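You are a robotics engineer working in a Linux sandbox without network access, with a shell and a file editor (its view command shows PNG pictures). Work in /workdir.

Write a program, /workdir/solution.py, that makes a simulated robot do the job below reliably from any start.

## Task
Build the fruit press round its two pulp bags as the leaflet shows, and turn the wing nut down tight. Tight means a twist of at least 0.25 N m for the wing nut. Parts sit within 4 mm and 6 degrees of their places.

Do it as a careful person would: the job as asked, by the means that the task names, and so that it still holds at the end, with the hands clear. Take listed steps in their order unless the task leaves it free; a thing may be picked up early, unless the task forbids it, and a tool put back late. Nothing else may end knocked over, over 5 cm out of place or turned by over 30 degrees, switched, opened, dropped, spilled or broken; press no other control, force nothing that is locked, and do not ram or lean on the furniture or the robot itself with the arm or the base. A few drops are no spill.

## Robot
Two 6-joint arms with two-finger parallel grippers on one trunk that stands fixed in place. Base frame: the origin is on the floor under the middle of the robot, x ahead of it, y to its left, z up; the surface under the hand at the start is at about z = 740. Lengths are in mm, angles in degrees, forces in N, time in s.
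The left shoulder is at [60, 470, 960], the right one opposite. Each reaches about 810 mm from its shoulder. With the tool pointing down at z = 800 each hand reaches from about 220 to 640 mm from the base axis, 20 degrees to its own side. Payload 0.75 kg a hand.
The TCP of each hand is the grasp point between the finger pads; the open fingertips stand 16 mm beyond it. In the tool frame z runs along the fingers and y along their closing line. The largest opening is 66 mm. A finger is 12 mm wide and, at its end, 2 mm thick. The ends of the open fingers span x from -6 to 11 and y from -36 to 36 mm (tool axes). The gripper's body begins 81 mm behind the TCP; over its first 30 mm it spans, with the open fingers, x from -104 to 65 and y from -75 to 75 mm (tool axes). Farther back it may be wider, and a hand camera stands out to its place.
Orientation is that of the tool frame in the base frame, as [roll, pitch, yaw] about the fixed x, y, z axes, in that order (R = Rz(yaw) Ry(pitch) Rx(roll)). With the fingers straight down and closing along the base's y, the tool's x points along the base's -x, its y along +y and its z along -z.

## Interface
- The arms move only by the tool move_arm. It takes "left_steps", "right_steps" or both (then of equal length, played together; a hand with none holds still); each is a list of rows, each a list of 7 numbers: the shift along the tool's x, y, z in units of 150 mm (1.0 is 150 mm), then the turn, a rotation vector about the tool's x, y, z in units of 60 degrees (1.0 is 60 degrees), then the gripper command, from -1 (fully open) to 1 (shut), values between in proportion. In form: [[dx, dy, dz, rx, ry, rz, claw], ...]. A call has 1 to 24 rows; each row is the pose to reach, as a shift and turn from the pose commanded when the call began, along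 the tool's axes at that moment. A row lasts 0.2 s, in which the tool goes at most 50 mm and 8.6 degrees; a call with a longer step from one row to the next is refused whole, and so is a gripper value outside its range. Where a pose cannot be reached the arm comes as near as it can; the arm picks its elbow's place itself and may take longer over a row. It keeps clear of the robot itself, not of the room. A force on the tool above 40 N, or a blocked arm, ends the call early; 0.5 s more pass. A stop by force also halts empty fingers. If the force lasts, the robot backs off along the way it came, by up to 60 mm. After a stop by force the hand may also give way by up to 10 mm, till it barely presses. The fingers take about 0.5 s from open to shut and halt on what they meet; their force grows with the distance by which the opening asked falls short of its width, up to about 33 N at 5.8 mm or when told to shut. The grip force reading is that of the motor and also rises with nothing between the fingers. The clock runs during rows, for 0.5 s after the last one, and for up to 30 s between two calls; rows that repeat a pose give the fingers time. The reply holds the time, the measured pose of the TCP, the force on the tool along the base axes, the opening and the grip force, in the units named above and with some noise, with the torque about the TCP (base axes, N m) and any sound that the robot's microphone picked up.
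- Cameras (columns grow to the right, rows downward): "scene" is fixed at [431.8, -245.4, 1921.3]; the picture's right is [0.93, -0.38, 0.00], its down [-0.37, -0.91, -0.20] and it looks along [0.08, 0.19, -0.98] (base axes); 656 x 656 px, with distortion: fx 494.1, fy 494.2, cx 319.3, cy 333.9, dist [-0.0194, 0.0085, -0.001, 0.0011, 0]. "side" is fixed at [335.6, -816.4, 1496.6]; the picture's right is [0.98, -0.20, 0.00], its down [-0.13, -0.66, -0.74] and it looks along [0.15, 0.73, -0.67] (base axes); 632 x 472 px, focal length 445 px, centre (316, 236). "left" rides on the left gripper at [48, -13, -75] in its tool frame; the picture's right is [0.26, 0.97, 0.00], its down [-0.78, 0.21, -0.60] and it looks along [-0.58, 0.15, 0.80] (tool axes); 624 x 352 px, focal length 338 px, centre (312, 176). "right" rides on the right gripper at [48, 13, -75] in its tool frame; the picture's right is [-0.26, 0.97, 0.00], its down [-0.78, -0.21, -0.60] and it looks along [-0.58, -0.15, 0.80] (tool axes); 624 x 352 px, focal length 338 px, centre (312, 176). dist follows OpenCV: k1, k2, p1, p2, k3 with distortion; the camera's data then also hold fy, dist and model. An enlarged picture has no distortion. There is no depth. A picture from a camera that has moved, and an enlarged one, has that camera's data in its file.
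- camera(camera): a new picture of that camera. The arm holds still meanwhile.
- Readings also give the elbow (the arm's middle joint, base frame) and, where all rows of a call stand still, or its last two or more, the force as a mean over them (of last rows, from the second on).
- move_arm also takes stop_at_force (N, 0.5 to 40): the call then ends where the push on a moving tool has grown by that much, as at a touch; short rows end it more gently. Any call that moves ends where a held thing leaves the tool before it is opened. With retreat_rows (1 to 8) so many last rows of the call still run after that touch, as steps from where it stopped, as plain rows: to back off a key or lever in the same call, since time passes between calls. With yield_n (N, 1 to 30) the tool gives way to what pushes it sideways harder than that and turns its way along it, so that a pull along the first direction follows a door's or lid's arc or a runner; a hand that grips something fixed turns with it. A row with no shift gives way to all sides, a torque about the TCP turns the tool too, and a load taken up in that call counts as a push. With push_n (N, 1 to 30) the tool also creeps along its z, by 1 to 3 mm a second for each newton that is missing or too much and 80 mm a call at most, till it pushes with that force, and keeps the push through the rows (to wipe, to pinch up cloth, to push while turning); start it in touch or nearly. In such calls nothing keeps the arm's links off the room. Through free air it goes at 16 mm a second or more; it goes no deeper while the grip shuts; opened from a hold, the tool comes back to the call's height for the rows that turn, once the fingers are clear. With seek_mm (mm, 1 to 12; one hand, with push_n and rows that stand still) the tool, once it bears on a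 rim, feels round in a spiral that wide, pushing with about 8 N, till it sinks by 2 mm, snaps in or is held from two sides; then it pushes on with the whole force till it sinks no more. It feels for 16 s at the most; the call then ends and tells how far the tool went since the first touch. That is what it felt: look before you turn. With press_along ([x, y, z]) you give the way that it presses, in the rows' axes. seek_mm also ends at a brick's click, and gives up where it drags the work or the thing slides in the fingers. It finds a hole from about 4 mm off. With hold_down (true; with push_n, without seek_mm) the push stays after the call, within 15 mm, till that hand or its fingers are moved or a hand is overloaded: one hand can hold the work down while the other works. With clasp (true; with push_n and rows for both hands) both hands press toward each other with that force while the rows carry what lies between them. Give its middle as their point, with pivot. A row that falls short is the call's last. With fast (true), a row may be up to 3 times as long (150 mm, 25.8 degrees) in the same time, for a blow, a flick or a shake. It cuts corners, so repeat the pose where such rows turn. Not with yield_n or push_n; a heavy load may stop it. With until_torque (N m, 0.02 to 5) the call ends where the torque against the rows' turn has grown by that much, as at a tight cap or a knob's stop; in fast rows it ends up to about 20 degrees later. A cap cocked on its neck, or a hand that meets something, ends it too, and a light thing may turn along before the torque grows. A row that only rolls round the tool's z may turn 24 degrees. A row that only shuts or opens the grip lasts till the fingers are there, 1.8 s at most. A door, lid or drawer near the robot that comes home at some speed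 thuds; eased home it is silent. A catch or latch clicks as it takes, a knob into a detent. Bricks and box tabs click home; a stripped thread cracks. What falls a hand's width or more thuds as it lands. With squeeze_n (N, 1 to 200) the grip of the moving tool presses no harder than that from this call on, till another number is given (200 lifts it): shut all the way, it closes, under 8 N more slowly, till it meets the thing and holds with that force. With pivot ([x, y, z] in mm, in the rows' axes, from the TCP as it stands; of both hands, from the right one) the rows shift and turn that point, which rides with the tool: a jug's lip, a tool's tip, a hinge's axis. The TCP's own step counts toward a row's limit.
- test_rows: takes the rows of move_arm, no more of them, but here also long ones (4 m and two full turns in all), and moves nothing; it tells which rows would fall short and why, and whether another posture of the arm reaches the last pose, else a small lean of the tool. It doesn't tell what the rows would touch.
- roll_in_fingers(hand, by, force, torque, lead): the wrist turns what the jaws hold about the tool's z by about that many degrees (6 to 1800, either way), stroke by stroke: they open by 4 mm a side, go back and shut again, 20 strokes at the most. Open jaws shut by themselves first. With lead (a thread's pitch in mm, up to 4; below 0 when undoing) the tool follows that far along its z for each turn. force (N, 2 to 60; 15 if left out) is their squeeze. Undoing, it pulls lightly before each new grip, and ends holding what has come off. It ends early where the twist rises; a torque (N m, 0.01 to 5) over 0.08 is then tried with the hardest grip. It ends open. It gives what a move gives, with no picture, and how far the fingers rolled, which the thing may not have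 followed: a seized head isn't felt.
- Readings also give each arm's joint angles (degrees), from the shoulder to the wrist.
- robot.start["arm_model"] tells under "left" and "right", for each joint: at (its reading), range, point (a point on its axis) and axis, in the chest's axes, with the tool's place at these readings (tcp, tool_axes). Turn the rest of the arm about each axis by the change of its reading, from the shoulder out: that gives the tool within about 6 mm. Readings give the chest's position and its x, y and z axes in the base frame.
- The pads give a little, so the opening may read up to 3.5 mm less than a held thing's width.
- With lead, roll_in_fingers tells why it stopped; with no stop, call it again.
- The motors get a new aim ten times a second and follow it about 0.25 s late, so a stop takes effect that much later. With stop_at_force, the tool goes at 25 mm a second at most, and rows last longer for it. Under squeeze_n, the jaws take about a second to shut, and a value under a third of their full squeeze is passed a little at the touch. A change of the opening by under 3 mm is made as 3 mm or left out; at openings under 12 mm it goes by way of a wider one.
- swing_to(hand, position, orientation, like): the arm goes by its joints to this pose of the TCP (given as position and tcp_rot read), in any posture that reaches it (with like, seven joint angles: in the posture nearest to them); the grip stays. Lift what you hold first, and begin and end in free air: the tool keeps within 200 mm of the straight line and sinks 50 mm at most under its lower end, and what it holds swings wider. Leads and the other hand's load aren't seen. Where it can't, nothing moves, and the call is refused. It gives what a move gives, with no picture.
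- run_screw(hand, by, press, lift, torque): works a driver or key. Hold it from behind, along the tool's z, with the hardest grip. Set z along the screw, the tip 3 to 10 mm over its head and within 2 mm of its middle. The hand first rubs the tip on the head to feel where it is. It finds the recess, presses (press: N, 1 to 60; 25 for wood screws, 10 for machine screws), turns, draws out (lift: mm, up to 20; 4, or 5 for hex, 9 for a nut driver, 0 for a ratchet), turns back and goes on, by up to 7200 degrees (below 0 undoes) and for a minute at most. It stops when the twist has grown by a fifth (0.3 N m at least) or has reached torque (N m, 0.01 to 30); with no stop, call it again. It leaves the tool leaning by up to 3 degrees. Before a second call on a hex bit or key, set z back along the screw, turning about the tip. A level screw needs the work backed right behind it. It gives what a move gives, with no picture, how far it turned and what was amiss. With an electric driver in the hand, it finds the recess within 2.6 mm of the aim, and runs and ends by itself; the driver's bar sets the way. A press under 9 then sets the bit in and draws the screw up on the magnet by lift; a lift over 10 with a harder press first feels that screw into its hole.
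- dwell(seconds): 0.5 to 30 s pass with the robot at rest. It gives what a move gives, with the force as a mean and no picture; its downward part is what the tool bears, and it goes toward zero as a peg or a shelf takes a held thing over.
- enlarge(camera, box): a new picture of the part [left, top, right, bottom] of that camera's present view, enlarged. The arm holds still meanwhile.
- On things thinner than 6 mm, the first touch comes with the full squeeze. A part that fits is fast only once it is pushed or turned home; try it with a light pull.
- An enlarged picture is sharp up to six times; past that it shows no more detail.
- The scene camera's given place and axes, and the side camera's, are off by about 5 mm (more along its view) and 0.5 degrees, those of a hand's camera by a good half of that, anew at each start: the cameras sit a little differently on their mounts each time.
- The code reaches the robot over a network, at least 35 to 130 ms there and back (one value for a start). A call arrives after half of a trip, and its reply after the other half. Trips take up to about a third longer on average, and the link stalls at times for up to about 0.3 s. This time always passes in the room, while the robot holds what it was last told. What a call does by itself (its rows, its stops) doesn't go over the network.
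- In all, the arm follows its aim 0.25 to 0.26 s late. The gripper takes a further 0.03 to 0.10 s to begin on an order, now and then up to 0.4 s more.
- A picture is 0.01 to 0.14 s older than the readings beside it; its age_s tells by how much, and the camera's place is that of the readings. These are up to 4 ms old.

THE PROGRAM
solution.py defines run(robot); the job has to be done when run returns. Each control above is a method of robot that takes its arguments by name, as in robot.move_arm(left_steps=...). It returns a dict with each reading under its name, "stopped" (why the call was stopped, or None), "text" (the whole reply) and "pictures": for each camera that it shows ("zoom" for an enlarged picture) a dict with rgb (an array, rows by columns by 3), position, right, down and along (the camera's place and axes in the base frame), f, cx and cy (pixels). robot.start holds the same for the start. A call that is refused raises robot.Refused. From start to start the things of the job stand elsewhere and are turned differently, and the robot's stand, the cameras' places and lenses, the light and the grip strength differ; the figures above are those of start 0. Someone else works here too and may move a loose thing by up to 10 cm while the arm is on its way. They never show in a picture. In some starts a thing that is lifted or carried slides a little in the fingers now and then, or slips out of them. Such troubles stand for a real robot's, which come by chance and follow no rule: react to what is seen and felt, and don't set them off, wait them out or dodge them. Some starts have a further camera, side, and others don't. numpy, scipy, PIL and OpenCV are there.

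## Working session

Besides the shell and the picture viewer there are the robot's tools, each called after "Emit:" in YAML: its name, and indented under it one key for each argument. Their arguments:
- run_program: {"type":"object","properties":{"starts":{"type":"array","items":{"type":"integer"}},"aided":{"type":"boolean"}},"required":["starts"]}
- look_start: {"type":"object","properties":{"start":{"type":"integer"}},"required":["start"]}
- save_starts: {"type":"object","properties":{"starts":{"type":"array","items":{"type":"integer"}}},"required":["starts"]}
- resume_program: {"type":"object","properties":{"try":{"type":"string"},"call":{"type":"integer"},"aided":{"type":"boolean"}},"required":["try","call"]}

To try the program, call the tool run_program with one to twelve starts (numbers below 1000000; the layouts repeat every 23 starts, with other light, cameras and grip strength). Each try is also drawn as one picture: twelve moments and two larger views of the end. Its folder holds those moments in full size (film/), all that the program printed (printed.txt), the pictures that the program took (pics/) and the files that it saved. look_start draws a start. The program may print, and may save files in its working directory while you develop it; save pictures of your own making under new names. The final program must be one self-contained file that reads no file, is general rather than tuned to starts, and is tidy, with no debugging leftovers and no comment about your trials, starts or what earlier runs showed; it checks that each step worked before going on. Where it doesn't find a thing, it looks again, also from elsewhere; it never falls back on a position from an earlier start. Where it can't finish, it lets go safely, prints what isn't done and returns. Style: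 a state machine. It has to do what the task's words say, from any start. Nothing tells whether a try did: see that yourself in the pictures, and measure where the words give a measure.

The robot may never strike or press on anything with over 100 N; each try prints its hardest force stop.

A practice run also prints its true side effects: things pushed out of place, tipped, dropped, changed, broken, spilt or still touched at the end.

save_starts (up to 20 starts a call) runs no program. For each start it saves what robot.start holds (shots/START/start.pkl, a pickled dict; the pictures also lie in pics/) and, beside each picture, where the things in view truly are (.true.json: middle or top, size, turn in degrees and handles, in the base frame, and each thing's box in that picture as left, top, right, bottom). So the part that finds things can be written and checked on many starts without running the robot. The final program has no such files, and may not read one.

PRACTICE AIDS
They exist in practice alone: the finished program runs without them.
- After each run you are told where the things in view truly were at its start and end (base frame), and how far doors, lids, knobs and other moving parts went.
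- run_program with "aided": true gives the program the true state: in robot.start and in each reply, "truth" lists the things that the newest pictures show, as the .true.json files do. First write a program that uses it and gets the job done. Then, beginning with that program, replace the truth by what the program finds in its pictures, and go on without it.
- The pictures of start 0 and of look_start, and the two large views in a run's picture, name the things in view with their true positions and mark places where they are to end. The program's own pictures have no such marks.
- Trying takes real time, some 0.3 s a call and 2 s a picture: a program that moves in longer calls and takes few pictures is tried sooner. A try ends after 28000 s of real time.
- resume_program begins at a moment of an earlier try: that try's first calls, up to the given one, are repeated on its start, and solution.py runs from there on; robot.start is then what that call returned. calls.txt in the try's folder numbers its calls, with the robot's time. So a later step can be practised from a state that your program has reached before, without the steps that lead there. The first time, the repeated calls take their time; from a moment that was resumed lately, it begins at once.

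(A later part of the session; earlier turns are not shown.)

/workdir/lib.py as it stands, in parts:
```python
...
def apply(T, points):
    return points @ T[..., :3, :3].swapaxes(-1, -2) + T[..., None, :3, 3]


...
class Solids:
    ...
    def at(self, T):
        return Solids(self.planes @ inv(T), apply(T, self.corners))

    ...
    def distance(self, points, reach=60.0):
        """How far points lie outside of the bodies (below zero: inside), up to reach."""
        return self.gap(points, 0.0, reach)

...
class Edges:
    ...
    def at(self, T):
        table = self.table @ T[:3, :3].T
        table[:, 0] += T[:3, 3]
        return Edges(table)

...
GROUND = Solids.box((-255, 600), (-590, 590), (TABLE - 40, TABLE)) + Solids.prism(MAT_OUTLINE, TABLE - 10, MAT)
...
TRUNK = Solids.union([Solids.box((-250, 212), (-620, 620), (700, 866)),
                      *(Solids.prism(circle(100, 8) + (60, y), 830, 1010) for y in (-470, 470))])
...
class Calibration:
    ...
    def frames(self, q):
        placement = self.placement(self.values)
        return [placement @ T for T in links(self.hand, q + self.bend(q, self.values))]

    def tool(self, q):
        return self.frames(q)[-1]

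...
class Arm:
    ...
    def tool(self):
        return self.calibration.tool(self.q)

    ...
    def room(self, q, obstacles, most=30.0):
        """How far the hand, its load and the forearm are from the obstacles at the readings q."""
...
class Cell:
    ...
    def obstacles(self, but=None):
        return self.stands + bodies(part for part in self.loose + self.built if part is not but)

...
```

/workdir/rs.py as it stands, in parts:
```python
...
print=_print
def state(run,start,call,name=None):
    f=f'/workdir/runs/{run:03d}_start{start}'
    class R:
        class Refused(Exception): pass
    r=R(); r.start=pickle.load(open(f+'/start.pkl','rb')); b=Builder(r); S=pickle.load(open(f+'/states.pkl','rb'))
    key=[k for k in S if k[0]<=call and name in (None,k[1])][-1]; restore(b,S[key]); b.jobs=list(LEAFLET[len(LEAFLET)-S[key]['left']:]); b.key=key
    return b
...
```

```bash
cd /workdir && ./st 24 56 | tail -60; ./lg 24 56 | grep -E "PRESS MOVED|TWIST|NUT"
```

```text
572s c466 PICK stave[163 173 752] left w30 pad[-0 0 -25] dir[0.55,-0.03,-0.83] q[32 65 45 -24 43 44] then right score 9.7 skew 0
591s c480 HAND_OVER stave[-132 -52 920] right w10 pad[0 0 25] dir[-0.5,0.81,-0.31] q[25 40 85 72 85 -102] then None score 4.3 skew 0
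622s c501 PUT [-34 -47 852] drop 2 q[57 54 39 -40 89 -86] score 3.7
655s c529 PICK stave[189 361 745] left w30 pad[3 -0 53] dir[0.44,0.24,-0.86] q[22 58 58 148 -47 -111] then None score 11.0 skew 0
672s c542 PUT [-55 18 852] drop 12 q[61 32 86 103 -36 101] score 1.3
702s c566 PICK stave[123 439 752] left w30 pad[3 0 -52] dir[-0.17,-0.52,-0.84] q[-8 63 48 29 85 150] then right score 3.5 skew 0
724s c581 HAND_OVER stave[-182 88 920] right w10 pad[-0 0 52] dir[-0.24,0.8,-0.55] q[46 27 87 65 53 -134] then None score 4.0 skew 0
747s c601 PUT [-55 -18 852] drop 2 q[41 48 38 19 86 -69] score 3.6
776s c629 PICK hoop[-171 247 762] left w16 pad[55 -32 3] dir[-0.38,-0.67,-0.64] q[18 45 95 54 68 -133] then None score 10.7 skew 0
794s c641 PUT [0 0 907] drop 0 q[37 44 60 30 33 -37] score 0.4
866s c703 PICK bag[62 -260 796] right w39 pad[0 0 31] dir[-0.01,-0.0,-1.0] q[20 50 54 0 76 -63] then left score 8.2 skew 0
881s c716 HAND_OVER bag[-182 88 920] left w37 pad[-1 -19 -31] dir[0.01,-0.96,-0.27] q[31 21 128 110 61 52] then None score 0.9 skew 0
908s c734 PUT [31 0 861] drop 36 q[30 49 48 69 59 -80] score 2.1
955s c767 ADJUST top bag[29 -3 862] right tip[18 -25 911] dir[0.19,0.36,-0.91] stroke[2 4 -0] to[31 1 862] score 1.4
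988s c791 NUDGE top bag[32 -494 759] right tip[32 -494 797] dir[0.1,-0.4,-0.91] stroke[-32 -44 0] to[-0 -538 759] score 3.5
1011s c806 SURVEY bag 
1040s c830 NUDGE TIP bag[1 -534 758] right tip[3 -511 788] dir[-0.05,-0.53,-0.85] stroke[8 84 -0] to[7 -476 777] score 3.6
1059s c840 SURVEY bag 
1083s c863 PICK bag[4 -473 782] right w37 pad[-1 19 20] dir[-0.34,0.02,-0.94] q[-3 53 56 0 91 1] then None score 8.1 skew 0
1099s c874 PUT [-31 0 861] drop 48 q[39 49 28 16 90 130] score -3.8
1136s c905 PICK board[-10 -195 764] right w43 pad[0 0 0] dir[0.0,0.5,-0.86] q[18 42 89 42 46 78] then left score 11.0 skew 0
1151s c917 HAND_OVER board[-182 18 920] left w41 pad[-1 19 4] dir[0.01,-0.96,-0.28] q[42 24 114 111 50 -116] then None score -2.8 skew 0
1176s c935 PUT [0 30 915] drop 7 q[63 47 72 86 -62 -59] score -1.2
1208s c962 PICK board[58 -351 764] right w42 pad[-0 -16 7] dir[-0.14,0.04,-0.99] q[9 59 48 4 80 6] then None score 6.4 skew 12
1227s c973 HAND_OVER board[-132 -52 1000] left w42 pad[-0 15 -4] dir[0.96,-0.27,0.01] q[77 40 82 73 -65 82] then None score -4.9 skew 0
1259s c995 PUT [0 -30 915] drop 7 q[63 57 39 -61 64 82] score -3.2
1289s c1022 PICK block[-85 -303 765] right w22 pad[-0 -18 4] dir[-0.51,0.39,-0.77] q[6 49 79 26 84 31] then None score 16.3 skew 0
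1304s c1034 PUT [22 0 938] drop 0 q[31 47 48 39 65 109] score 1.0
1334s c1060 PICK block[-83 -212 765] right w22 pad[-0 -18 4] dir[-0.17,0.62,-0.77] q[12 39 101 51 56 52] then None score 16.4 skew 0
1350s c1074 PUT [-22 0 938] drop 0 q[33 39 61 39 63 109] score 0.2
1375s c1096 PICK plate[-218 -52 758] right w34 pad[-0 0 0] dir[-0.12,-0.5,-0.86] q[62 60 53 -7 97 -164] then None score 13.4 skew 0
1397s c1110 PUT [0 0 956] drop 5 q[54 48 33 148 -76 -125] score 0.7
1406s c1112 REFUSED swing_to it found no way there; nothing moved
1434s c1137 PICK nut[-160 -288 767] right w34 pad[0 0 5] dir[0.12,0.76,-0.64] q[1 28 136 86 49 -160] then None score 17.2 skew 0
1449s c1145 PRINT PICK: the nut is not where it was
1453s c1147 SURVEY nut 
1490s c1173 PICK nut[-63 -303 766] right w34 pad[0 0 5] dir[0.1,0.64,-0.77] q[3 32 114 63 45 -131] then None score 17.0 skew 0
1504s c1183 PUT [0 0 987] drop 2 q[40 34 57 17 51 -27] score 4.6
1527s c1206 CRANK [] 
1527s c1206 CRANK right (10,180,50) [63 44 60 94 -60 -80]
1659s c1277 TWIST right dir [1 -0 -0.2] x [-0.2 -0 -1 ] q [35 31 92 -58 -38 45] angle 70.0
1690s c1295 CRANK [] 
1690s c1295 TWIST left dir [0.8 0 -0.6] x [-0.6 -0 -0.8] q [59 49 43 -51 62 73] angle 70.0
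1727s c1316 CRANK [] 
1727s c1316 TWIST right dir [-1 0 -0.2] x [0.2 0 -1 ] q [26 56 45 -98 -79 79] angle 70.0
1764s c1337 CRANK [] 
1764s c1337 TWIST right dir [-1 0 -0.2] x [0.2 0 -1 ] q [48 29 97 25 -29 -21] angle 50.0
1797s c1358 CRANK [] 
1797s c1358 TWIST left dir [-0.8 -0 -0.6] x [0.6 0 -0.8] q [57 42 56 -49 49 69] angle 70.0
1835s c1379 CRANK [] 
1835s c1379 TWIST right dir [1 -0 -0.2] x [-0.2 -0 -1 ] q [27 47 63 -93 -68 71] angle 70.0
1874s c1401 CRANK [] 
1874s c1401 TWIST right dir [1 -0 -0.2] x [-0.2 -0 -1 ] q [52 30 94 49 -34 -40] angle 40.0
1908s c1420 CRANK [] 
1908s c1420 TWIST left dir [1 0 -0.2] x [-0.2 -0 -1 ] q [64 59 39 97 -71 -81] angle 70.0
1947s c1440 STOPPED row 12 (left hand): the torque grew by the amount asked
1952s c1445 CRANK [] 
1952s c1445 TWIST left dir [1 0 -0.2] x [-0.2 -0 -1 ] q [63 46 66 87 -55 -68] angle 70.0
1972s c1461 STOPPED row 14 (left hand): the torque grew by the amount asked
1988s c1471 PRINT The press is built and the wing nut is tight.
1547s c1217 NUT asked 0 went 0 z 987.45 yaw 60 gap 10.56
1558s c1223 NUT asked 180 went 171 z 986.59 yaw -111 gap 9.70
1570s c1229 NUT asked 190 went 182 z 985.74 yaw 67 gap 8.85
1581s c1235 NUT asked 187 went 180 z 984.71 yaw -113 gap 7.82
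1592s c1241 NUT asked 188 went 182 z 983.81 yaw 65 gap 6.92
1603s c1247 NUT asked 186 went 181 z 982.79 yaw -115 gap 5.90
1614s c1253 NUT asked 185 went 180 z 981.93 yaw 65 gap 5.04
1626s c1259 NUT asked 186 went 178 z 980.93 yaw -113 gap 4.04
1637s c1265 NUT asked 188 went 179 z 979.97 yaw 67 gap 3.08
1648s c1271 NUT asked 188 went 181 z 979.14 yaw -114 gap 2.26
1659s c1277 NUT asked 187 went 180 z 978.15 yaw 66 gap 1.26
1659s c1277 TWIST right dir [1 -0 -0.2] x [-0.2 -0 -1 ] q [35 31 92 -58 -38 45] angle 70.0
1676s c1286 NUT asked 0 went -0 z 978.15 yaw 66 gap 1.26
1690s c1295 NUT asked 70 went 70 z 977.93 yaw -3 gap 1.04
1690s c1295 TWISTED hand 70 nut 70 resisted False
1690s c1295 TWIST left dir [0.8 0 -0.6] x [-0.6 -0 -0.8] q [59 49 43 -51 62 73] angle 70.0
1714s c1307 NUT asked 0 went 0 z 978.02 yaw -3 gap 1.13
1727s c1316 NUT asked 70 went 70 z 977.58 yaw -73 gap 0.69
1727s c1316 TWISTED hand 70 nut 70 resisted False
1727s c1316 TWIST right dir [-1 0 -0.2] x [0.2 0 -1 ] q [26 56 45 -98 -79 79] angle 70.0
1751s c1328 NUT asked 0 went 0 z 977.49 yaw -73 gap 0.60
1764s c1337 NUT asked 70 went 70 z 977.25 yaw -144 gap 0.36
1764s c1337 TWISTED hand 70 nut 70 resisted False
1764s c1337 TWIST right dir [-1 0 -0.2] x [0.2 0 -1 ] q [48 29 97 25 -29 -21] angle 50.0
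1780s c1346 NUT asked 0 went 0 z 977.12 yaw -144 gap 0.24
1797s c1358 NUT asked 50 went 50 z 976.94 yaw 167 gap 0.05
1797s c1358 TWISTED hand 50 nut 50 resisted False
1797s c1358 TWIST left dir [-0.8 -0 -0.6] x [0.6 0 -0.8] q [57 42 56 -49 49 69] angle 70.0
1822s c1370 NUT asked 0 went 0 z 976.76 yaw 167 gap -0.12
1835s c1379 NUT asked 70 went 70 z 976.63 yaw 97 gap -0.25
1835s c1379 TWISTED hand 70 nut 70 resisted False
1835s c1379 TWIST right dir [1 -0 -0.2] x [-0.2 -0 -1 ] q [27 47 63 -93 -68 71] angle 70.0
1860s c1391 NUT asked 0 went -0 z 976.51 yaw 97 gap -0.38
1874s c1401 NUT asked 70 went 70 z 976.19 yaw 27 gap -0.70
1874s c1401 TWISTED hand 70 nut 70 resisted False
1874s c1401 TWIST right dir [1 -0 -0.2] x [-0.2 -0 -1 ] q [52 30 94 49 -34 -40] angle 40.0
1889s c1410 NUT asked 0 went 0 z 976.18 yaw 27 gap -0.71
1908s c1420 NUT asked 39 went 18 z 976.36 yaw 9 gap -0.53
1908s c1420 TWISTED hand 39 nut 18 resisted False
1908s c1420 TWIST left dir [1 0 -0.2] x [-0.2 -0 -1 ] q [64 59 39 97 -71 -81] angle 70.0
1937s c1435 NUT asked 0 went 0 z 976.09 yaw 9 gap -0.80
1952s c1444 PRESS MOVED to [-10.8 -5.2 -6.9]
1952s c1445 NUT asked 39 went 8 z 976.12 yaw -6 gap -0.77
1952s c1445 TWISTED hand 39 nut 8 resisted True
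1952s c1445 TWIST left dir [1 0 -0.2] x [-0.2 -0 -1 ] q [63 46 66 87 -55 -68] angle 70.0
1959s c1451 PRESS MOVED to [-10.7 -5.4 -8.4]
1959s c1453 NUT asked 0 went -1 z 975.91 yaw -6 gap -0.97
1977s c1465 PRESS MOVED to [-27.5 -11.3 -21.4]
1977s c1467 NUT asked 40 went 2 z 976.05 yaw -21 gap -0.84
1977s c1467 TWISTED hand 40 nut 2 resisted True
```

```bash
cd /workdir && ./st 24 72 | grep -n -B3 -A8 STOPPED | head -70
```

```text
33-754s c598 PUT [-55 18 852] drop 2 q[57 34 115 -140 68 -20] score 0.6
34-782s c627 PICK stave[-186 19 757] left w30 pad[3 0 -42] dir[0.01,0.02,-1.0] q[55 33 101 -4 47 10] then None score 11.9 skew 0
35-805s c641 PUT [-55 -18 852] drop 2 q[67 52 74 -96 86 -54] score -0.4
36:809s c642 STOPPED row 13 (left hand): the held thing left the tool
37-809s c642 PRINT PUT: the left arm stopped: stopped in row 13 (left hand): the held thing left the tool
38-826s c655 PRINT CHECK: the stave is not in its place
39-828s c656 SURVEY stave 
40-896s c710 PICK stave[-97 73 767] left w10 pad[0 0 52] dir[-0.23,-0.44,-0.87] q[22 43 88 33 60 62] then None score 14.4 skew 0
41-915s c723 PUT [-55 -18 852] drop 12 q[34 25 99 -95 -32 71] score 2.3
42-920s c724 REFUSED swing_to it found no way there; nothing moved
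43-958s c764 PICK hoop[-174 225 762] left w16 pad[55 -32 3] dir[-0.29,-0.71,-0.64] q[7 41 104 -128 -65 36] then None score 11.3 skew 0
44-975s c778 PUT [0 0 907] drop 0 q[26 41 64 -132 -48 105] score 0.9
--
47-1079s c863 PUT [31 0 861] drop 36 q[24 41 52 -134 -70 102] score 3.8
48-1105s c887 PICK bag[127 -198 795] right w39 pad[0 -3 32] dir[0.79,-0.21,-0.57] q[43 64 45 -60 52 -92] then left score 5.2 skew 0
49-1119s c898 HAND_OVER bag[-181 -11 920] left w38 pad[-0 15 -31] dir[-0.32,-0.91,0.26] q[29 42 112 103 101 143] then None score 1.2 skew 0
50:1121s c899 STOPPED row 4 (right hand): the force on the tool passed its limit at 40 N (the readings are from after the stop)
51-1121s c899 PRINT HAND_OVER: the right arm stopped: stopped in row 4 (right hand): the force on the tool passed its limit at 40 N (the readings are fro
52-1122s c900 EXAMINE bag 
53:1131s c904 STOPPED row 4 (right hand): the force on the tool passed its limit at 40 N (the readings are from after the stop)
54-1131s c904 PRINT EXAMINE: the right arm stopped: stopped in row 4 (right hand): the force on the tool passed its limit at 40 N (the readings are from 
55-1132s c905 HAND_OVER bag[-181 -11 920] left w38 pad[-0 15 -31] dir[-0.34,-0.92,0.17] q[29 41 112 99 96 114] then None score 1.2 skew 0
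56:1134s c906 STOPPED row 4 (right hand): the force on the tool passed its limit at 40 N (the readings are from after the stop)
57-1134s c906 PRINT HAND_OVER: the right arm stopped: stopped in row 4 (right hand): the force on the tool passed its limit at 40 N (the readings are fro
58-1135s c907 EXAMINE bag 
59-1142s c914 EXAMINED moved [-1 0.4 -0.2 -0.1 0.3 -0.1] pad [-1.5 -1.7 33.6]
60-1142s c914 LAY_DOWN bag 
61-1155s c919 SURVEY bag 
62-1186s c943 PICK bag[-77 -239 796] left w38 pad[-0 -18 32] dir[0.75,-0.44,-0.5] q[69 63 51 -72 35 -94] then None score 11.1 skew 0
63-1208s c958 PUT [-31 0 861] drop 36 q[24 28 83 -115 -60 -99] score 3.8
64-1239s c987 PICK board[-23 -181 764] right w43 pad[0 0 4] dir[-0.15,0.63,-0.76] q[26 53 72 49 56 78] then left score 11.7 skew 0
--
72-1422s c1153 PICK block[-108 -388 764] right w22 pad[0 31 4] dir[0.09,0.76,-0.64] q[-4 32 124 73 52 -148] then None score 16.0 skew 0
73-1437s c1166 PUT [-22 0 938] drop 0 q[39 51 43 45 58 -63] score 4.4
74-1457s c1189 PICK plate[-193 -253 759] right w34 pad[-0 0 0] dir[-0.16,-0.06,-0.99] q[46 33 102 5 53 -154] then left score 11.5 skew 0
75:1472s c1199 STOPPED row 5 (right hand): the held thing left the tool
76-1472s c1199 PRINT PICK: the right arm stopped: stopped in row 5 (right hand): the held thing left the tool
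77-1474s c1200 SURVEY plate 
78-1510s c1227 PICK plate[-193 -253 760] right w34 pad[14 0 0] dir[0.17,0.06,-0.98] q[50 28 113 -11 30 41] then left score 10.7 skew 0
79-1525s c1240 HAND_OVER plate[-134 -152 1000] left w34 pad[-15 0 -3] dir[0.89,-0.44,0.1] q[75 38 89 -125 63 -92] then None score 1.4 skew 0
80-1549s c1258 PUT [0 0 956] drop 5 q[49 36 52 -26 74 51] score 2.0
81-1578s c1284 PICK nut[-165 -356 766] right w34 pad[0 -0 5] dir[0.0,-0.87,-0.5] q[52 52 86 -33 95 159] then None score 16.9 skew 0
82-1596s c1296 PUT [0 0 987] drop 2 q[56 44 50 -40 35 51] score 4.2
83-1626s c1321 CRANK [] 
--
95-1940s c1499 TWIST left dir [-1 0 -0.2] x [0.2 0 -1 ] q [61 48 62 95 -78 -73] angle 70.0
96-1983s c1522 CRANK [] 
97-1983s c1522 TWIST left dir [-0.6 0 -0.8] x [0.8 -0 -0.6] q [45 27 74 -21 43 28] angle 70.0
98:2005s c1538 STOPPED row 15 (left hand): the torque grew by the amount asked
99-2018s c1546 PRINT The press is built and the wing nut is tight.
```

```bash
cd /workdir && ./lg 24 56 1400 1475 | cut -c1-200; ./lg 24 72 1495 1546 | grep -E "glide|NUT|TWIST|STOP|PRESS"; ./lg 24 48 | grep -E "NUT|TWIST|PRESS MOV" | tail -14
```

```text
1874s c1400 cam 528 q0.83 n51 [0 -0.1 -0.1] [-0.0,0.0,0.03]
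1874s c1401 cam 529 none
1874s c1401 fit216 look_at_nut nut q0.84 views [527,528,529] d [0 -0 -0.3 -0 0.1 0.2] at [-0.1 -0.1 976.2]
1874s c1401 NUT asked 70 went 70 z 976.19 yaw 27 gap -0.70
1874s c1401 TWISTED hand 70 nut 70 resisted False
1874s c1401 CRANK [] 
1874s c1401 TIGHTEN [] 
1874s c1401 TWIST right dir [1 -0 -0.2] x [-0.2 -0 -1 ] q [52 30 94 49 -34 -40] angle 40.0
1876s c1402 jaws r 44 -> 43.0 force 0.0
1881s c1403 swing l [0 -60 122 0 112 0] 1 err [0.5 -0.4 -0.4 -0.2 0 0.4]
1882s c1404 swing r [52 23 90 64 -28 -58] 1 err [0.1 -0.2 0.1 0.4 0.2 -0.3]
1882s c1404 jaws l 66 -> 66.0 force 0.1
1887s c1405 swing l [23 46 53 87 73 86] 1 err [0.2 -0 -0.4 -0.3 -0 0.2]
1888s c1406 glide l 3mm miss [-0.1 -0.9 1.2] F [-6 2 1] open 66.0
1889s c1407 glide r 40mm miss [-1.2 -0.9 -4.5] F [1 1 2] open 43.0
1889s c1408 pan q0.91 n112 [0.1 -0.1 -0 ]
1889s c1409 cam 531 q0.85 n97 [0.3 0.1 0.1] [0.03,0.0,0.03]
1889s c1410 cam 532 none
1889s c1410 fit217 look_at_nut nut q0.85 views [530,531,532] d [-0 -0 -0 0 -0 -0] at [-0.1 -0.1 976.2]
1889s c1410 NUT asked 0 went 0 z 976.18 yaw 27 gap -0.71
1891s c1411 glide r 3mm miss [-0.2 -0.1 -1.5] F [-3 -4 -1] open 43.0
1893s c1412 glide r 35mm miss [-0.6 -0.7 -1.1] F [1 -0 2] open 43.0
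1894s c1413 jaws r 0 -> 32.0 force 24.9
1895s c1414 glide r* 1mm miss [-0 0.1 -0.1] F [-6 -8 3] open 32.0
1903s c1415 glide r* 7mm miss [0.4 0.1 0.1] F [-3 -9 1] M [-0.01,0.03,0.47] open 33.5
1906s c1416 jaws r 46 -> 45.6 force 0.0
1908s c1417 glide r 94mm miss [0.5 1 1.8] F [1 1 -4] open 45.6
1908s c1418 pan q0.91 n119 [0.1 -0.1 -0 ]
1908s c1419 cam 534 q0.85 n101 [0.1 0.2 0.2] [-0.0,-0.01,0.03]
1908s c1420 cam 535 none
1908s c1420 fit218 look_at_nut nut q0.84 views [533,534,535] d [-0.1 0.1 0.2 0 0.1 21.7] at [-0.2 -0.1 976.4]
1908s c1420 NUT asked 39 went 18 z 976.36 yaw 9 gap -0.53
1908s c1420 TWISTED hand 39 nut 18 resisted False
1908s c1420 CRANK [] 
1908s c1420 TIGHTEN [] 
1908s c1420 TWIST left dir [1 0 -0.2] x [-0.2 -0 -1 ] q [64 59 39 97 -71 -81] angle 70.0
1910s c1421 jaws l 44 -> 44.0 force 0.1
1913s c1422 swing_to [35 -13 0 96 50 14 -38] [35.6,-11.3,0.0,96.4,48.9,13.6,-37.4]
1918s c1424 swing r [0 -60 122 0 112 0] 1 err [0.4 -0.6 0.1 -0.3 -0.1 0.7]
1922s c1425 swing_to [47 42 0 37 96 -14 -21] [47.4,44.9,0.0,38.1,97.8,-13.5,-22.4]
1927s c1427 swing l [64 58 29 101 -73 -93] 2 err [-0.1 -0.1 1 0 0.4 1 ]
1928s c1428 jaws r 66 -> 65.6 force 0.2
1935s c1430 swing r [18 48 66 103 83 68] 2 err [0 0.1 -0.3 -0.3 -0 0.3]
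1936s c1431 glide r 3mm miss [-0.6 0.3 -1 ] F [2 1 -2] open 65.6
1937s c1432 glide l 34mm miss [0.4 0.5 -4.3] F [2 -4 1] open 44.0
1937s c1433 pan q0.92 n90 [0.2 -0.1 0.1]
1937s c1434 cam 537 none
1937s c1435 cam 538 q0.82 n76 [-0.1 -0.1 0.1] [-0.04,-0.01,-0.03]
1937s c1435 fit219 look_at_nut nut q0.84 views [536,537,538] d [0 0 -0.3 0.1 -0.2 -0 ] at [-0.2 -0 976.1]
1937s c1435 NUT asked 0 went 0 z 976.09 yaw 9 gap -0.80
1939s c1436 glide l 6mm miss [0.3 0.3 2.2] F [-4 9 1] open 44.0
1941s c1437 glide l 36mm miss [0.5 -0.5 1.4] F [-0 -1 3] open 44.0
1942s c1438 jaws l 0 -> 32.0 force 25.3
1943s c1439 glide l* 1mm miss [0.5 0.5 -0.2] F [9 -18 -3] open 32.3
1947s c1440 STOPPED move_arm stopped in row 12 (left hand): the torque grew by the amount asked; the commanded pose is now the measured one [([0.0,-0.16,-0.23],[2.2,-0.2,-1.0]),([0.0,-0.01,-0.01],[1.9
1948s c1441 glide l* 3mm miss [2.6 -0.3 0.6] F [-8 12 -4] open 30.9
1950s c1442 jaws l 46 -> 45.9 force 0.1
1952s c1443 glide l 88mm miss [1.7 0.3 18.1] F [1 -2 -4] open 45.9
1952s c1444 pan q0.28 n67 [-5.4 -4 -0.1]
1952s c1444 pan q0.92 n55 [-10.8 -5.2 -6.9]
1952s c1444 PRESS MOVED to [-10.8 -5.2 -6.9]
1952s c1445 cam 540 q0.78 n86 [-0.1 -0.2 0.2] [-0.03,-0.03,-0.01]
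1952s c1445 fit220 look_at_nut nut q0.82 views [539,540] d [-0.1 -0.2 0 0 0 31.1] at [-11 -5.4 976.1]
1952s c1445 NUT asked 39 went 8 z 976.12 yaw -6 gap -0.77
1952s c1445 TWISTED hand 39 nut 8 resisted True
1952s c1445 CRANK [] 
1952s c1445 TIGHTEN [] 
1952s c1445 TWIST left dir [1 0 -0.2] x [-0.2 -0 -1 ] q [63 46 66 87 -55 -68] angle 70.0
1954s c1446 jaws l 44 -> 42.9 force 0.1
1955s c1447 swing l [63 41 61 94 -55 -80] 1 err [0.1 -0.1 -1.4 -0 -0.2 0 ]
1955s c1447 jaws r 66 -> 65.6 force 0.1
1957s c1448 swing r [17 55 54 101 94 57] 1 err [-0.1 0.3 0 -0.2 0.2 0 ]
1958s c1449 glide r 3mm miss [-0.4 -1.5 -3.7] F [2 0 -3] open 65.6
1959s c1450 glide l 37mm miss [1.8 -0.8 8.8] F [-1 0 2] open 42.9
1959s c1451 pan q0.89 n89 [0.1 -0.1 -1.5]
1959s c1451 PRESS MOVED to [-10.7 -5.4 -8.4]
1959s c1452 cam 542 none
1959s c1453 cam 543 q0.79 n92 [-0.1 -0.3 0.8] [-0.04,-0.01,0.05]
1959s c1453 fit221 look_at_nut nut q0.83 views [541,542,543] d [-0.1 0.1 -0.2 0 0 1.5] at [-11.1 -5.4 975.9]
1959s c1453 NUT asked 0 went -1 z 975.91 yaw -6 gap -0.97
1961s c1454 glide l 2mm miss [1.1 -1.1 7 ] F [7 -12 -2] open 42.9
1962s c1455 glide l 2mm miss [0.8 -0.7 5 ] F [0 -0 3] open 42.9
1963s c1456 glide l 1mm miss [0.6 -0 3.9] F [2 -4 2] open 42.9
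1965s c1457 glide l 37mm miss [0.9 0 2.1] F [1 -0 3] open 42.9
1966s c1458 glide l 3mm miss [0.3 0.1 -0.4] F [5 -10 -3] open 42.9
1967s c1459 jaws l 0 -> 32.0 force 24.7
1969s c1460 glide l* 1mm miss [0 -0.2 -0.3] F [5 -14 -2] open 32.2
1972s c1461 STOPPED move_arm stopped in row 14 (left hand): the torque grew by the amount asked; the commanded pose is now the measured one [([0.09,-0.11,-0.2],[4.6,-3.8,-0.2]),([0.09,0.0,0.02],[-3.0,
1973s c1462 glide l* 1mm miss [0.6 0.8 -0 ] F [2 0 1] open 31.4
1974s c1463 jaws l 46 -> 46.3 force 0.1
1977s c1464 glide l 98mm miss [-0.4 2.7 4.1] F [1 -2 -5] open 46.3
1977s c1465 pan q0.19 n129 [-4.5 -3 -0.2]
1977s c1465 pan q0.81 n120 [-15.8 -8.3 -13 ]
1977s c1465 PRESS MOVED to [-27.5 -11.3 -21.4]
1977s c1466 cam 545 none
1977s c1467 cam 546 q0.78 n107 [-0.1 -0.2 0.2] [-0.01,-0.04,0.01]
1977s c1467 fit222 look_at_nut nut q0.82 views [544,545,546] d [0.1 -0.1 0.1 0 -0 37.5] at [-27.8 -11.3 976.1]
1977s c1467 NUT asked 40 went 2 z 976.05 yaw -21 gap -0.84
1977s c1467 TWISTED hand 40 nut 2 resisted True
1977s c1467 FINISH [] 
1979s c1468 swing_to [40 -6 0 110 23 14 -18] [40.1,-4.7,0.0,110.4,22.9,13.6,-17.5]
1984s c1470 swing l [0 -60 122 0 112 0] 1 err [-0.7 -0.6 1.1 -0.3 0.3 -0.8]
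1988s c1471 swing r [0 -60 122 0 112 0] 1 err [-3.1 0.9 -0.2 0 -0.4 -3.2]
1988s c1471 PRINT The press is built and the wing nut is tight.
1988s c1471 {'move_arm': 2851,'enlarge': 317,'camera': 390,'swing_to': 37,'dwell': 1}
1940s c1499 NUT asked 50 went 50 z 976.36 yaw -158 gap -0.76
1940s c1499 TWISTED hand 50 nut 50 resisted False
1940s c1499 TWIST left dir [-1 0 -0.2] x [0.2 0 -1 ] q [61 48 62 95 -78 -73] angle 70.0
1966s c1508 glide r 2mm miss [0.3 -1 0.9] F [-11 -7 2] open 66.0
1968s c1509 glide l 37mm miss [0 -0.5 0 ] F [-1 -0 3] open 44.0
1968s c1512 NUT asked 0 went -0 z 976.26 yaw -158 gap -0.85
1970s c1513 glide l 36mm miss [-0.5 1.1 -0.8] F [0 -1 2] open 44.0
1971s c1514 glide l 0mm miss [-0.3 0.9 -0.4] F [-3 4 1] open 44.0
1974s c1516 glide l* 1mm miss [-0.2 0.2 -0.1] F [9 -13 -3] open 31.9
1980s c1517 glide l* 10mm miss [0.2 -0.4 0.1] F [-5 2 3] M [0.34,0.2,0.58] open 33.5
1983s c1519 glide l 50mm miss [0 -1.8 -0.1] F [1 -1 -5] open 46.5
1983s c1522 NUT asked 70 went 48 z 976.10 yaw 155 gap -1.01
1983s c1522 TWISTED hand 70 nut 48 resisted False
1983s c1522 TWIST left dir [-0.6 0 -0.8] x [0.8 -0 -0.6] q [45 27 74 -21 43 28] angle 70.0
1993s c1528 glide r 3mm miss [0.6 -0 0.1] F [-2 -2 -3] open 66.0
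1994s c1529 glide l 31mm miss [-1.1 -0.7 3.7] F [1 -0 0] open 43.4
1994s c1532 NUT asked 0 went 0 z 976.31 yaw 155 gap -0.80
1996s c1533 glide l 4mm miss [-1.7 -0.6 -0.1] F [-2 2 3] open 43.4
1998s c1534 glide l 36mm miss [-1.7 -0.4 -1.4] F [1 -0 2] open 43.4
1998s c1535 glide l 2mm miss [-0.2 -0.7 0.2] F [-4 4 -2] open 43.4
2001s c1537 glide l* 1mm miss [0.3 0 -0.4] F [10 -10 0] open 32.2
2005s c1538 STOPPED move_arm stopped in row 15 (left hand): the torque grew by the amount asked; the commanded pose is now the measured one [([0.08,0.15,-0.08],[1.9,0.4,3.4]),([-0.08,-0.02,0.08],[6.5,3.2,1.1])]
2006s c1539 glide l* 1mm miss [-0.2 -0.1 0.3] F [12 -4 -4] open 32.2
2010s c1541 glide l 81mm miss [0.1 0.4 10.8] F [-8 4 -4] open 46.2
2010s c1544 NUT asked 42 went 8 z 976.55 yaw 147 gap -0.56
2010s c1544 TWISTED hand 42 nut 8 resisted True
1891s c1408 NUT asked 70 went 70 z 976.34 yaw 95 gap -0.61
1891s c1408 TWISTED hand 70 nut 70 resisted False
1891s c1408 TWIST right dir [1 -0 -0.2] x [-0.2 -0 -1 ] q [27 45 67 -90 -67 72] angle 70.0
1917s c1422 NUT asked 0 went -0 z 976.14 yaw 95 gap -0.80
1932s c1431 NUT asked 70 went 60 z 976.16 yaw 35 gap -0.79
1932s c1431 TWISTED hand 70 nut 60 resisted False
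1932s c1431 TWIST right dir [1 -0 -0.2] x [-0.2 0 -1 ] q [48 28 98 30 -30 -20] angle 50.0
1947s c1440 NUT asked 0 went -0 z 976.13 yaw 35 gap -0.82
1961s c1449 NUT asked 31 went 8 z 976.29 yaw 27 gap -0.65
1961s c1449 TWISTED hand 31 nut 8 resisted True
1961s c1449 TWIST right dir [1 0 -0.2] x [-0.2 -0 -1 ] q [52 30 95 50 -35 -36] angle 40.0
1968s c1457 NUT asked 0 went 0 z 976.26 yaw 27 gap -0.68
1986s c1470 NUT asked 26 went 4 z 976.30 yaw 23 gap -0.65
1986s c1470 TWISTED hand 26 nut 4 resisted True
```

```bash
cd /workdir && ./lg 24 72 885 919; ./lg 24 47 | grep -B6 -A3 STOPPED | cut -c1-250 | tail -50; sed -n 895,907p runs/024_start72/calls.txt | cut -c1-300
```

```text
1105s c885 pan q0.83 n114 [0.1 -0.1 0 ]
1105s c886 cam 332 none
1105s c887 cam 333 q0.80 n189 [0.1 -0.1 0.4] [-0.0,-0.01,0.02]
1105s c887 fit139 inspect bag q0.82 views [331,332,333] d [0.1 -0.8 0.8 -1 0.2 -0.1] at [31.3 -0.8 861.8]
1105s c887 MISFIT bag [0.2,0.17] [0.1 -0.8 0.8 -1 0.2 -0.1]
1105s c887 CHOOSE bag 
1105s c887 PICK bag take bag[127 -198 795] right w39 pad[0 -3 32] dir[0.79,-0.21,-0.57] q[43 64 45 -60 52 -92] way[0 0 70] then left score 5.2 skew 0
1108s c888 jaws r 49 -> 49.0 force 0.0
1111s c889 swing r [43 58 44 -56 56 -100] 2 err [0.1 -0 -0.1 0 0.1 0.1]
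1112s c890 glide r 1mm miss [-1 1.1 0.4] F [-0 0 -0] open 49.0
1112s c891 fit140 close_in bag q0.77 views [334] d [0.5 -0.4 -0.3 -0.5 0.5 0.6] at [127.5 -198.9 794.6]
1114s c892 glide r 37mm miss [-0.4 0.3 -1.2] F [-3 -2 3] open 49.0
1114s c893 fit141 close_in bag q0.79 views [334,335] d [0.4 -0.3 -0.1 -0.4 0.4 0.6] at [127.4 -198.8 794.7]
1116s c894 glide r 33mm miss [-0.1 0.2 1 ] F [-2 -1 3] open 49.0
1117s c895 jaws r 0 -> 38.8 force 33.6
1119s c896 glide r 70mm miss [0.3 0.5 -0.3] F [2 2 -7] open 38.8
1119s c898 fit142 look_in_hand bag q0.81 views [336,337] d [-0.9 1.1 -0.3 0.1 0.3 0.4] at [128.2 -197.8 864.8]
1119s c898 CARRY bag 
1119s c898 HAND_OVER bag pass take bag[-181 -11 920] left w38 pad[-0 15 -31] dir[-0.32,-0.91,0.26] q[29 42 112 103 101 143] way[39 51 -28] then None score 1.2 skew 0
1121s c899 STOPPED move_arm stopped in row 4 (right hand): the force on the tool passed its limit at 40 N (the readings are from after the stop); the commanded pose is now the measured one [([0.04,-0.05,0.01],[-0.2,-0.4,0.1]),([0.
1121s c899 PRINT HAND_OVER: the right arm stopped: stopped in row 4 (right hand): the force on the tool passed its limit at 40 N (the readings are from after the stop); the commanded pose is now the measured one
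1121s c899 RECOVER bag 
1122s c900 EXAMINE bag 
1125s c901 swing_to [9 -8 0 93 -72 14 48] [9.6,-6.5,0.0,93.1,-73.5,13.7,50.3]
1130s c903 swing l [0 -60 122 0 112 0] 1 err [-1.1 -0.1 0.2 -0.7 0.2 -0.7]
1131s c904 STOPPED move_arm stopped in row 4 (right hand): the force on the tool passed its limit at 40 N (the readings are from after the stop); the commanded pose is now the measured one [([0.08,-0.15,0.02],[-1.6,-0.9,-2.0]),([0
1131s c904 PRINT EXAMINE: the right arm stopped: stopped in row 4 (right hand): the force on the tool passed its limit at 40 N (the readings are from after the stop); the commanded pose is now the measured one
1131s c904 RECOVER bag 
1132s c905 CARRY bag 
1132s c905 HAND_OVER bag pass take bag[-181 -11 920] left w38 pad[-0 15 -31] dir[-0.34,-0.92,0.17] q[29 41 112 99 96 114] way[44 53 -11] then None score 1.2 skew 0
1134s c906 STOPPED move_arm stopped in row 4 (right hand): the force on the tool passed its limit at 40 N (the readings are from after the stop); the commanded pose is now the measured one [([-0.06,0.12,-0.04],[-0.2,1.2,0.1]),([0.
1134s c906 PRINT HAND_OVER: the right arm stopped: stopped in row 4 (right hand): the force on the tool passed its limit at 40 N (the readings are from after the stop); the commanded pose is now the measured one
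1134s c906 RECOVER bag 
1135s c907 EXAMINE bag 
1138s c908 swing r [80 27 89 -85 77 -153] 1 err [0.3 -1.1 0.8 -1.3 0.6 0.9]
1139s c909 glide r 3mm miss [0.2 -3.1 8.4] F [-2 -9 -2] open 38.8
1142s c912 glide r 2mm miss [0.8 0.4 6.1] F [-0 -2 -2] open 38.8
1142s c914 EXAMINED moved [-1 0.4 -0.2 -0.1 0.3 -0.1] pad [-1.5 -1.7 33.6]
1142s c914 fit143 examine
1142s c914 CARRY bag 
1142s c914 LAY_DOWN bag 
1148s c915 swing r [63 37 92 -72 79 -49] 2 err [-0.4 -0.5 0.4 0.1 0 0.4]
1150s c916 glide r 68mm miss [4.6 2.3 5.1] F [-3 -6 1] open 38.8
1151s c917 glide r* 15mm miss [2.9 -0.5 2.5] F [-4 -6 2] open 38.8
1152s c918 jaws r 45 -> 45.0 force 0.0
1155s c919 glide r 71mm miss [0.9 -3.4 0.8] F [2 2 -4] open 45.0
1155s c919 SURVEY bag 
1461s c1038 glide r 2mm miss [-0.1 0.6 2.2] F [-13 -8 1] open 57.0
1463s c1039 jaws r 0 -> 41.3 force 20.6
1465s c1040 glide r 70mm miss [-0.8 -1 -0.2] F [3 1 -6] open 41.0
1465s c1042 fit128 look_in_hand bag q0.64 views [392,393] d [-2.2 0 4.8 15.4 10.9 -6.1] at [111 -204 866.2]
1465s c1042 CARRY bag 
1465s c1042 HAND_OVER bag pass take bag[-250 -22 920] left w37 pad[-1 19 31] dir[-0.58,-0.56,-0.6] q[41 32 78 52 81 -159] way[57 29 28] then None score -1.1 skew 0
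1467s c1043 STOPPED move_arm stopped in row 3 (right hand): the force on the tool passed its limit at 40 N (the readings are from after the stop); the commanded pose is now the measured one [([-0.03,0.06,-0.04],[0.4,0.8,-1.1]),([0
1467s c1043 PRINT HAND_OVER: the right arm stopped: stopped in row 3 (right hand): the force on the tool passed its limit at 40 N (the readings are from after the stop); the commanded pose is now the measured one
1467s c1043 RECOVER bag 
1468s c1044 EXAMINE bag 
1472s c1045 swing l [0 -60 122 0 112 0] 1 err [5.7 -0.9 0.7 -1.1 0.3 5.2]
1473s c1046 STOPPED move_arm stopped in row 4 (right hand): the force on the tool passed its limit at 40 N (the readings are from after the stop); the commanded pose is now the measured one [([-0.04,-0.16,0.0],[-1.4,1.1,-2.3]),([0
1473s c1046 PRINT EXAMINE: the right arm stopped: stopped in row 4 (right hand): the force on the tool passed its limit at 40 N (the readings are from after the stop); the commanded pose is now the measured one
1473s c1046 RECOVER bag 
1474s c1047 CARRY bag 
1474s c1047 HAND_OVER bag pass take bag[-250 -22 920] left w37 pad[-1 19 31] dir[-0.58,-0.56,-0.6] q[41 32 78 52 81 -159] way[57 29 28] then None score -1.1 skew 0
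1476s c1048 STOPPED move_arm stopped in row 4 (right hand): the force on the tool passed its limit at 40 N (the readings are from after the stop); the commanded pose is now the measured one [([-0.09,-0.15,-0.03],[-0.1,0.2,-1.9]),(
1476s c1048 PRINT HAND_OVER: the right arm stopped: stopped in row 4 (right hand): the force on the tool passed its limit at 40 N (the readings are from after the stop); the commanded pose is now the measured one
1476s c1048 RECOVER bag 
1477s c1049 EXAMINE bag 
895 1116.9 s move_arm
896 1118.9 s move_arm
897 1119.0 s camera
898 1119.1 s enlarge
899 1120.8 s move_arm
900 1121.9 s dwell
901 1124.7 s move_arm
902 1126.0 s swing_to
903 1129.8 s move_arm
904 1131.1 s move_arm
905 1132.2 s dwell
906 1133.6 s move_arm
907 1134.7 s dwell
```

```bash
cd /workdir && cat rs.py; cat py; cat tmp/jumps.py | head -30; ls runs/024_start72 | head -30; grep -c STOPPED runs/02[0-4]_start*/log.txt | grep -v ":0"; grep -h "passed its limit" runs/0*/log.txt | grep STOPPED | cut -c1-110 | tail -30
```

```text
"""load a state of a run: b=state(run,start,call)"""
import sys,os,pickle,time,numpy as np,warnings; warnings.simplefilter('ignore')
os.makedirs('/workdir/tmp/rs',exist_ok=True); os.chdir('/workdir/tmp/rs')
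exec(compile(open('/workdir/lib.py').read()+open('/workdir/devlog.py').read(),'sol.py','exec'),globals())
print=_print
def state(run,start,call,name=None):
    f=f'/workdir/runs/{run:03d}_start{start}'
    class R:
        class Refused(Exception): pass
    r=R(); r.start=pickle.load(open(f+'/start.pkl','rb')); b=Builder(r); S=pickle.load(open(f+'/states.pkl','rb'))
    key=[k for k in S if k[0]<=call and name in (None,k[1])][-1]; restore(b,S[key]); b.jobs=list(LEAFLET[len(LEAFLET)-S[key]['left']:]); b.key=key
    return b
def show(b):
    g=Grasps.of(b.job.kind); b.rate_grasps()
    for a,v in b.values.items():
        print(a.hand,np.isfinite(v).sum(),'of',len(v),' | '.join(f'{v[i]:.1f} w{g.widths[i]:.0f} pad{apply(g.poses[0,i],PAD[None])[0].round()} dir{g.poses[0,i,:3,2].round(1)} x{g.poses[0,i,:3,0].round(1)}'.replace(' -0.',' 0').replace('. ',' ').replace('  ',' ') for i in ranked(v,60)[::12]))
import glob,json
def picture(run,start,index):
    fs=[f for f in sorted(glob.glob(f'/workdir/runs/{run:03d}_start{start}/pics/*.png'),key=lambda f:int(f.split('/')[-1].split('_')[0])) if not f.split('/')[-1].startswith('000')]
    p=json.load(open(fs[index-1][:-4]+'.json')); p['rgb']=cv2.imread(fs[index-1])[...,::-1]; p['index']=index; return p
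def fit_of(run,start,n):
    f=[f for f in pickle.load(open(f'/workdir/runs/{run:03d}_start{start}/data.pkl','rb'))['fits'] if f['n']==n][0]; views=[]
    for v in f['views']:
        w=View.of(picture(run,start,v['index']),v['T'],Solids(*[a.astype(float) for a in v['cover']])); w.doubt=v['doubt']; views.append(w)
    return f,views,[Part(KIND[k],T) for k,T in f['built']]
#!/bin/bash
export OMP_NUM_THREADS=1 OPENBLAS_NUM_THREADS=1 PYTHONPATH=$PYTHONPATH:/workdir
cd /workdir; cat src/*.py > lib.py.$$ && mv lib.py.$$ lib.py; exec python "$@"
import pickle,numpy as np,sys,re,glob
sys.path.insert(0,'/workdir')
np.set_printoptions(precision=1,suppress=True,linewidth=200)
from lib import *
for f in sorted(glob.glob(f'/workdir/runs/{int(sys.argv[1]):03d}_*')):
    D=pickle.load(open(f+'/data.pkl','rb'))['servo']
    R=[float(l.split()[1]) for l in open(f+'/calls.txt') if 'dwell' in l]
    for h in HANDS:
        ds=[d for d in D if d['hand']==h and d['free'] and d['want'][1]>-30]; o=[]
        for d in ds:
            sl=Slack(h); sl.weight=d['weight']; m=d['aim']+sl.lag(d['want'],d['want']-d['q0'])
            o.append(forward(h,d['q'])[:3,3]-forward(h,m)[:3,3])
        o=np.array(o); n=12; j=np.array([np.median(o[i:i+n],0)-np.median(o[i-n:i],0) for i in range(n,len(o)-n)]).reshape(-1,3); a=np.linalg.norm(j,axis=1)
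        for _ in range(3):
            if not len(a) or a.max()<10: break
            i=a.argmax(); print(f[-7:],h,round(ds[i+n]['time']),j[i],'q',ds[i+n]['q'].round(),'dwell',[round(r) for r in R if abs(r-ds[i+n]['time'])<40]); a[max(0,i-n):i+n]=0
calls.txt
data.pkl
film
film.png
fits
log.txt
pics
printed.txt
solution.py
start.pkl
states.pkl
survey24.jpg
survey24.pkl
survey267.jpg
survey267.pkl
survey354.jpg
survey354.pkl
survey461.jpg
survey461.pkl
runs/021_start16/log.txt:12
runs/021_start24/log.txt:1
runs/021_start27/log.txt:5
runs/021_start4/log.txt:4
runs/022_start10/log.txt:1
runs/023_start24/log.txt:3
runs/023_start9/log.txt:1
runs/024_start47/log.txt:3
runs/024_start48/log.txt:2
runs/024_start51/log.txt:1
runs/024_start55/log.txt:2
runs/024_start56/log.txt:2
runs/024_start60/log.txt:2
runs/024_start61/log.txt:2
runs/024_start72/log.txt:6
runs/024_start73/log.txt:1
276s c228 u62 STOPPED move_arm stopped in row 4 (right hand): the force on the tool passed its limit at 40 N (
293s c241 u68 STOPPED move_arm stopped in row 4 (right hand): the force on the tool passed its limit at 40 N (
302s c247 u72 STOPPED move_arm stopped in row 5 (right hand): the force on the tool passed its limit at 40 N (
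319s c260 u78 STOPPED move_arm stopped in row 4 (right hand): the force on the tool passed its limit at 40 N (
335s c273 u83 STOPPED move_arm stopped in row 4 (right hand): the force on the tool passed its limit at 40 N (
352s c286 u88 STOPPED move_arm stopped in row 5 (right hand): the force on the tool passed its limit at 40 N (
360s c292 u91 STOPPED move_arm stopped in row 5 (right hand): the force on the tool passed its limit at 40 N (
376s c305 u95 STOPPED move_arm stopped in row 4 (right hand): the force on the tool passed its limit at 40 N (
201s c152 u39 STOPPED move_arm stopped in row 4 (right hand): the force on the tool passed its limit at 51 N (
187s c150 u33 STOPPED move_arm stopped in row 8 (right hand): the force on the tool passed its limit at 46 N (
256s c223 u39 STOPPED move_arm stopped in row 8 (right hand): the force on the tool passed its limit at 46 N (
269s c235 u41 STOPPED move_arm stopped in row 7 (right hand): the force on the tool passed its limit at 45 N (
288s c258 u44 STOPPED move_arm stopped in row 3 (right hand): the force on the tool passed its limit at 40 N (
308s c273 u47 STOPPED move_arm stopped in row 8 (right hand): the force on the tool passed its limit at 42 N (
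140s c87 u36 STOPPED move_arm stopped in row 6 (right hand): the force on the tool passed its limit at 46 N (t
155s c101 u38 STOPPED move_arm stopped in row 8 (right hand): the force on the tool passed its limit at 40 N (
276s c219 u48 STOPPED move_arm stopped in row 7 (right hand): the force on the tool passed its limit at 40 N (
332s c272 u55 STOPPED move_arm stopped in row 8 (right hand): the force on the tool passed its limit at 40 N (
151s c102 u33 STOPPED move_arm stopped in row 12 (right hand): the force on the tool passed its limit at 40 N 
164s c105 u39 STOPPED move_arm stopped in row 6 (right hand): the force on the tool passed its limit at 40 N (
201s c133 u44 STOPPED move_arm stopped in row 6 (right hand): the force on the tool passed its limit at 42 N (
254s c171 u55 STOPPED move_arm stopped in row 3 (right hand): the force on the tool passed its limit at 40 N (
197s c147 u37 STOPPED move_arm stopped in row 7 (right hand): the force on the tool passed its limit at 40 N (
1467s c1043 u213 STOPPED move_arm stopped in row 3 (right hand): the force on the tool passed its limit at 40 
1473s c1046 u213 STOPPED move_arm stopped in row 4 (right hand): the force on the tool passed its limit at 40 
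1476s c1048 u213 STOPPED move_arm stopped in row 4 (right hand): the force on the tool passed its limit at 40 
755s c583 u82 STOPPED move_arm stopped in row 1 (left hand): the force on the tool passed its limit at 40 N (t
1121s c899 u100 STOPPED move_arm stopped in row 4 (right hand): the force on the tool passed its limit at 40 N
1131s c904 u100 STOPPED move_arm stopped in row 4 (right hand): the force on the tool passed its limit at 40 N
1134s c906 u100 STOPPED move_arm stopped in row 4 (right hand): the force on the tool passed its limit at 40 N
```

```bash
cd /workdir && cat > tmp/a1.py <<'E'
from rs import *
for run,start,c0,c1 in ((24,72,898,900),(24,72,900,905),(24,72,905,907),(24,47,1042,1044),(24,47,1044,1047),(24,47,1047,1049)):
    b=state(run,start,c0); b2=state(run,start,c1)
    a=b.cell.arms[1]; a2=b2.cell.arms[1]
    print(start,c0,b.key,'q',a.q,'->',a2.q,'tool',a.tool[:3,3],a2.tool[:3,3],'room',a.room(np.array([a.q,a2.q]),b.cell.obstacles()+GROUND,80))
    F=a.calibration.frames(a2.q); print('   elbow',F[2][:3,3],'wrist',F[4][:3,3])
    print('   upper arm to trunk', [TRUNK.at(a.calibration.base).distance(apply(F[1],np.array([[20,0,z] for z in (100,200,300)],float)))])
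E
timeout 200 ./py tmp/a1.py; grep -E "Side|side eff|pushed|moved" runs/024_start72/printed.txt | head
```

```text
72 898 (898, 'HAND_OVER') q [  43.1   58.    43.1  -55.2   56.3 -101.7] -> [  43.1   54.9   43.6  -55.2   56.3 -101.7] tool [ 122.9 -193.5  898.7] [ 123.6 -192.9  931.7] room [19.1 30.4]
   elbow [-255.6 -359.4 1085. ] wrist [ -38.9 -156.4 1041.9]
   upper arm to trunk [array([-6.4, 60. , 60. ], dtype=float32)]
72 900 (900, 'EXAMINE') q [  43.1   54.9   43.6  -55.2   56.3 -101.7] -> [  43.1   54.2   44.3  -55.4   56.2 -101.4] tool [ 123.6 -192.9  931.7] [ 123.2 -194.   935.6] room [30.4 34.2]
   elbow [-256.5 -360.5 1088.2] wrist [ -39.8 -157.6 1045.2]
   upper arm to trunk [array([-6.2, 60. , 60. ], dtype=float32)]
72 905 (905, 'HAND_OVER') q [  43.1   54.2   44.3  -55.4   56.2 -101.4] -> [  43.1   53.4   44.1  -55.1   56.4 -101.7] tool [ 123.2 -194.   935.6] [ 122.9 -193.8  945.3] room [34.2 43.3]
   elbow [-257.9 -361.7 1092.1] wrist [ -40.7 -158.3 1054.2]
   upper arm to trunk [array([-4.9, 60. , 60. ], dtype=float32)]
47 1042 (1042, 'HAND_OVER') q [ 33.7  57.1  34.1 -29.4  63.2  87.8] -> [ 33.5  53.6  36.2 -29.4  62.5  88.3] tool [  93.5 -199.9  911. ] [  93.3 -202.2  938.8] room [39.5 45.2]
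   elbow [-285.1 -349.1 1090.5] wrist [ -33.  -186.5 1092.7]
   upper arm to trunk [array([-2.1, 60. , 60. ], dtype=float32)]
47 1044 (1044, 'EXAMINE') q [ 33.5  53.6  36.2 -29.4  62.5  88.3] -> [ 33.6  51.6  36.2 -29.3  62.4  88.5] tool [  93.3 -202.2  938.8] [  93.4 -201.5  962.5] room [45.2 56.7]
   elbow [-289.2 -351.7 1100.4] wrist [ -37.4 -189.1 1113. ]
   upper arm to trunk [array([-2., 60., 60.], dtype=float32)]
47 1047 (1047, 'HAND_OVER') q [ 33.6  51.6  36.2 -29.3  62.4  88.5] -> [ 33.5  49.8  36.  -29.3  62.7  88.7] tool [  93.4 -201.5  962.5] [  93.  -202.1  984.6] room [56.7 76.8]
   elbow [-292.9 -354.1 1108.7] wrist [ -41.6 -191.8 1131.9]
   upper arm to trunk [array([ 0.7, 60. , 60. ], dtype=float32)]
```

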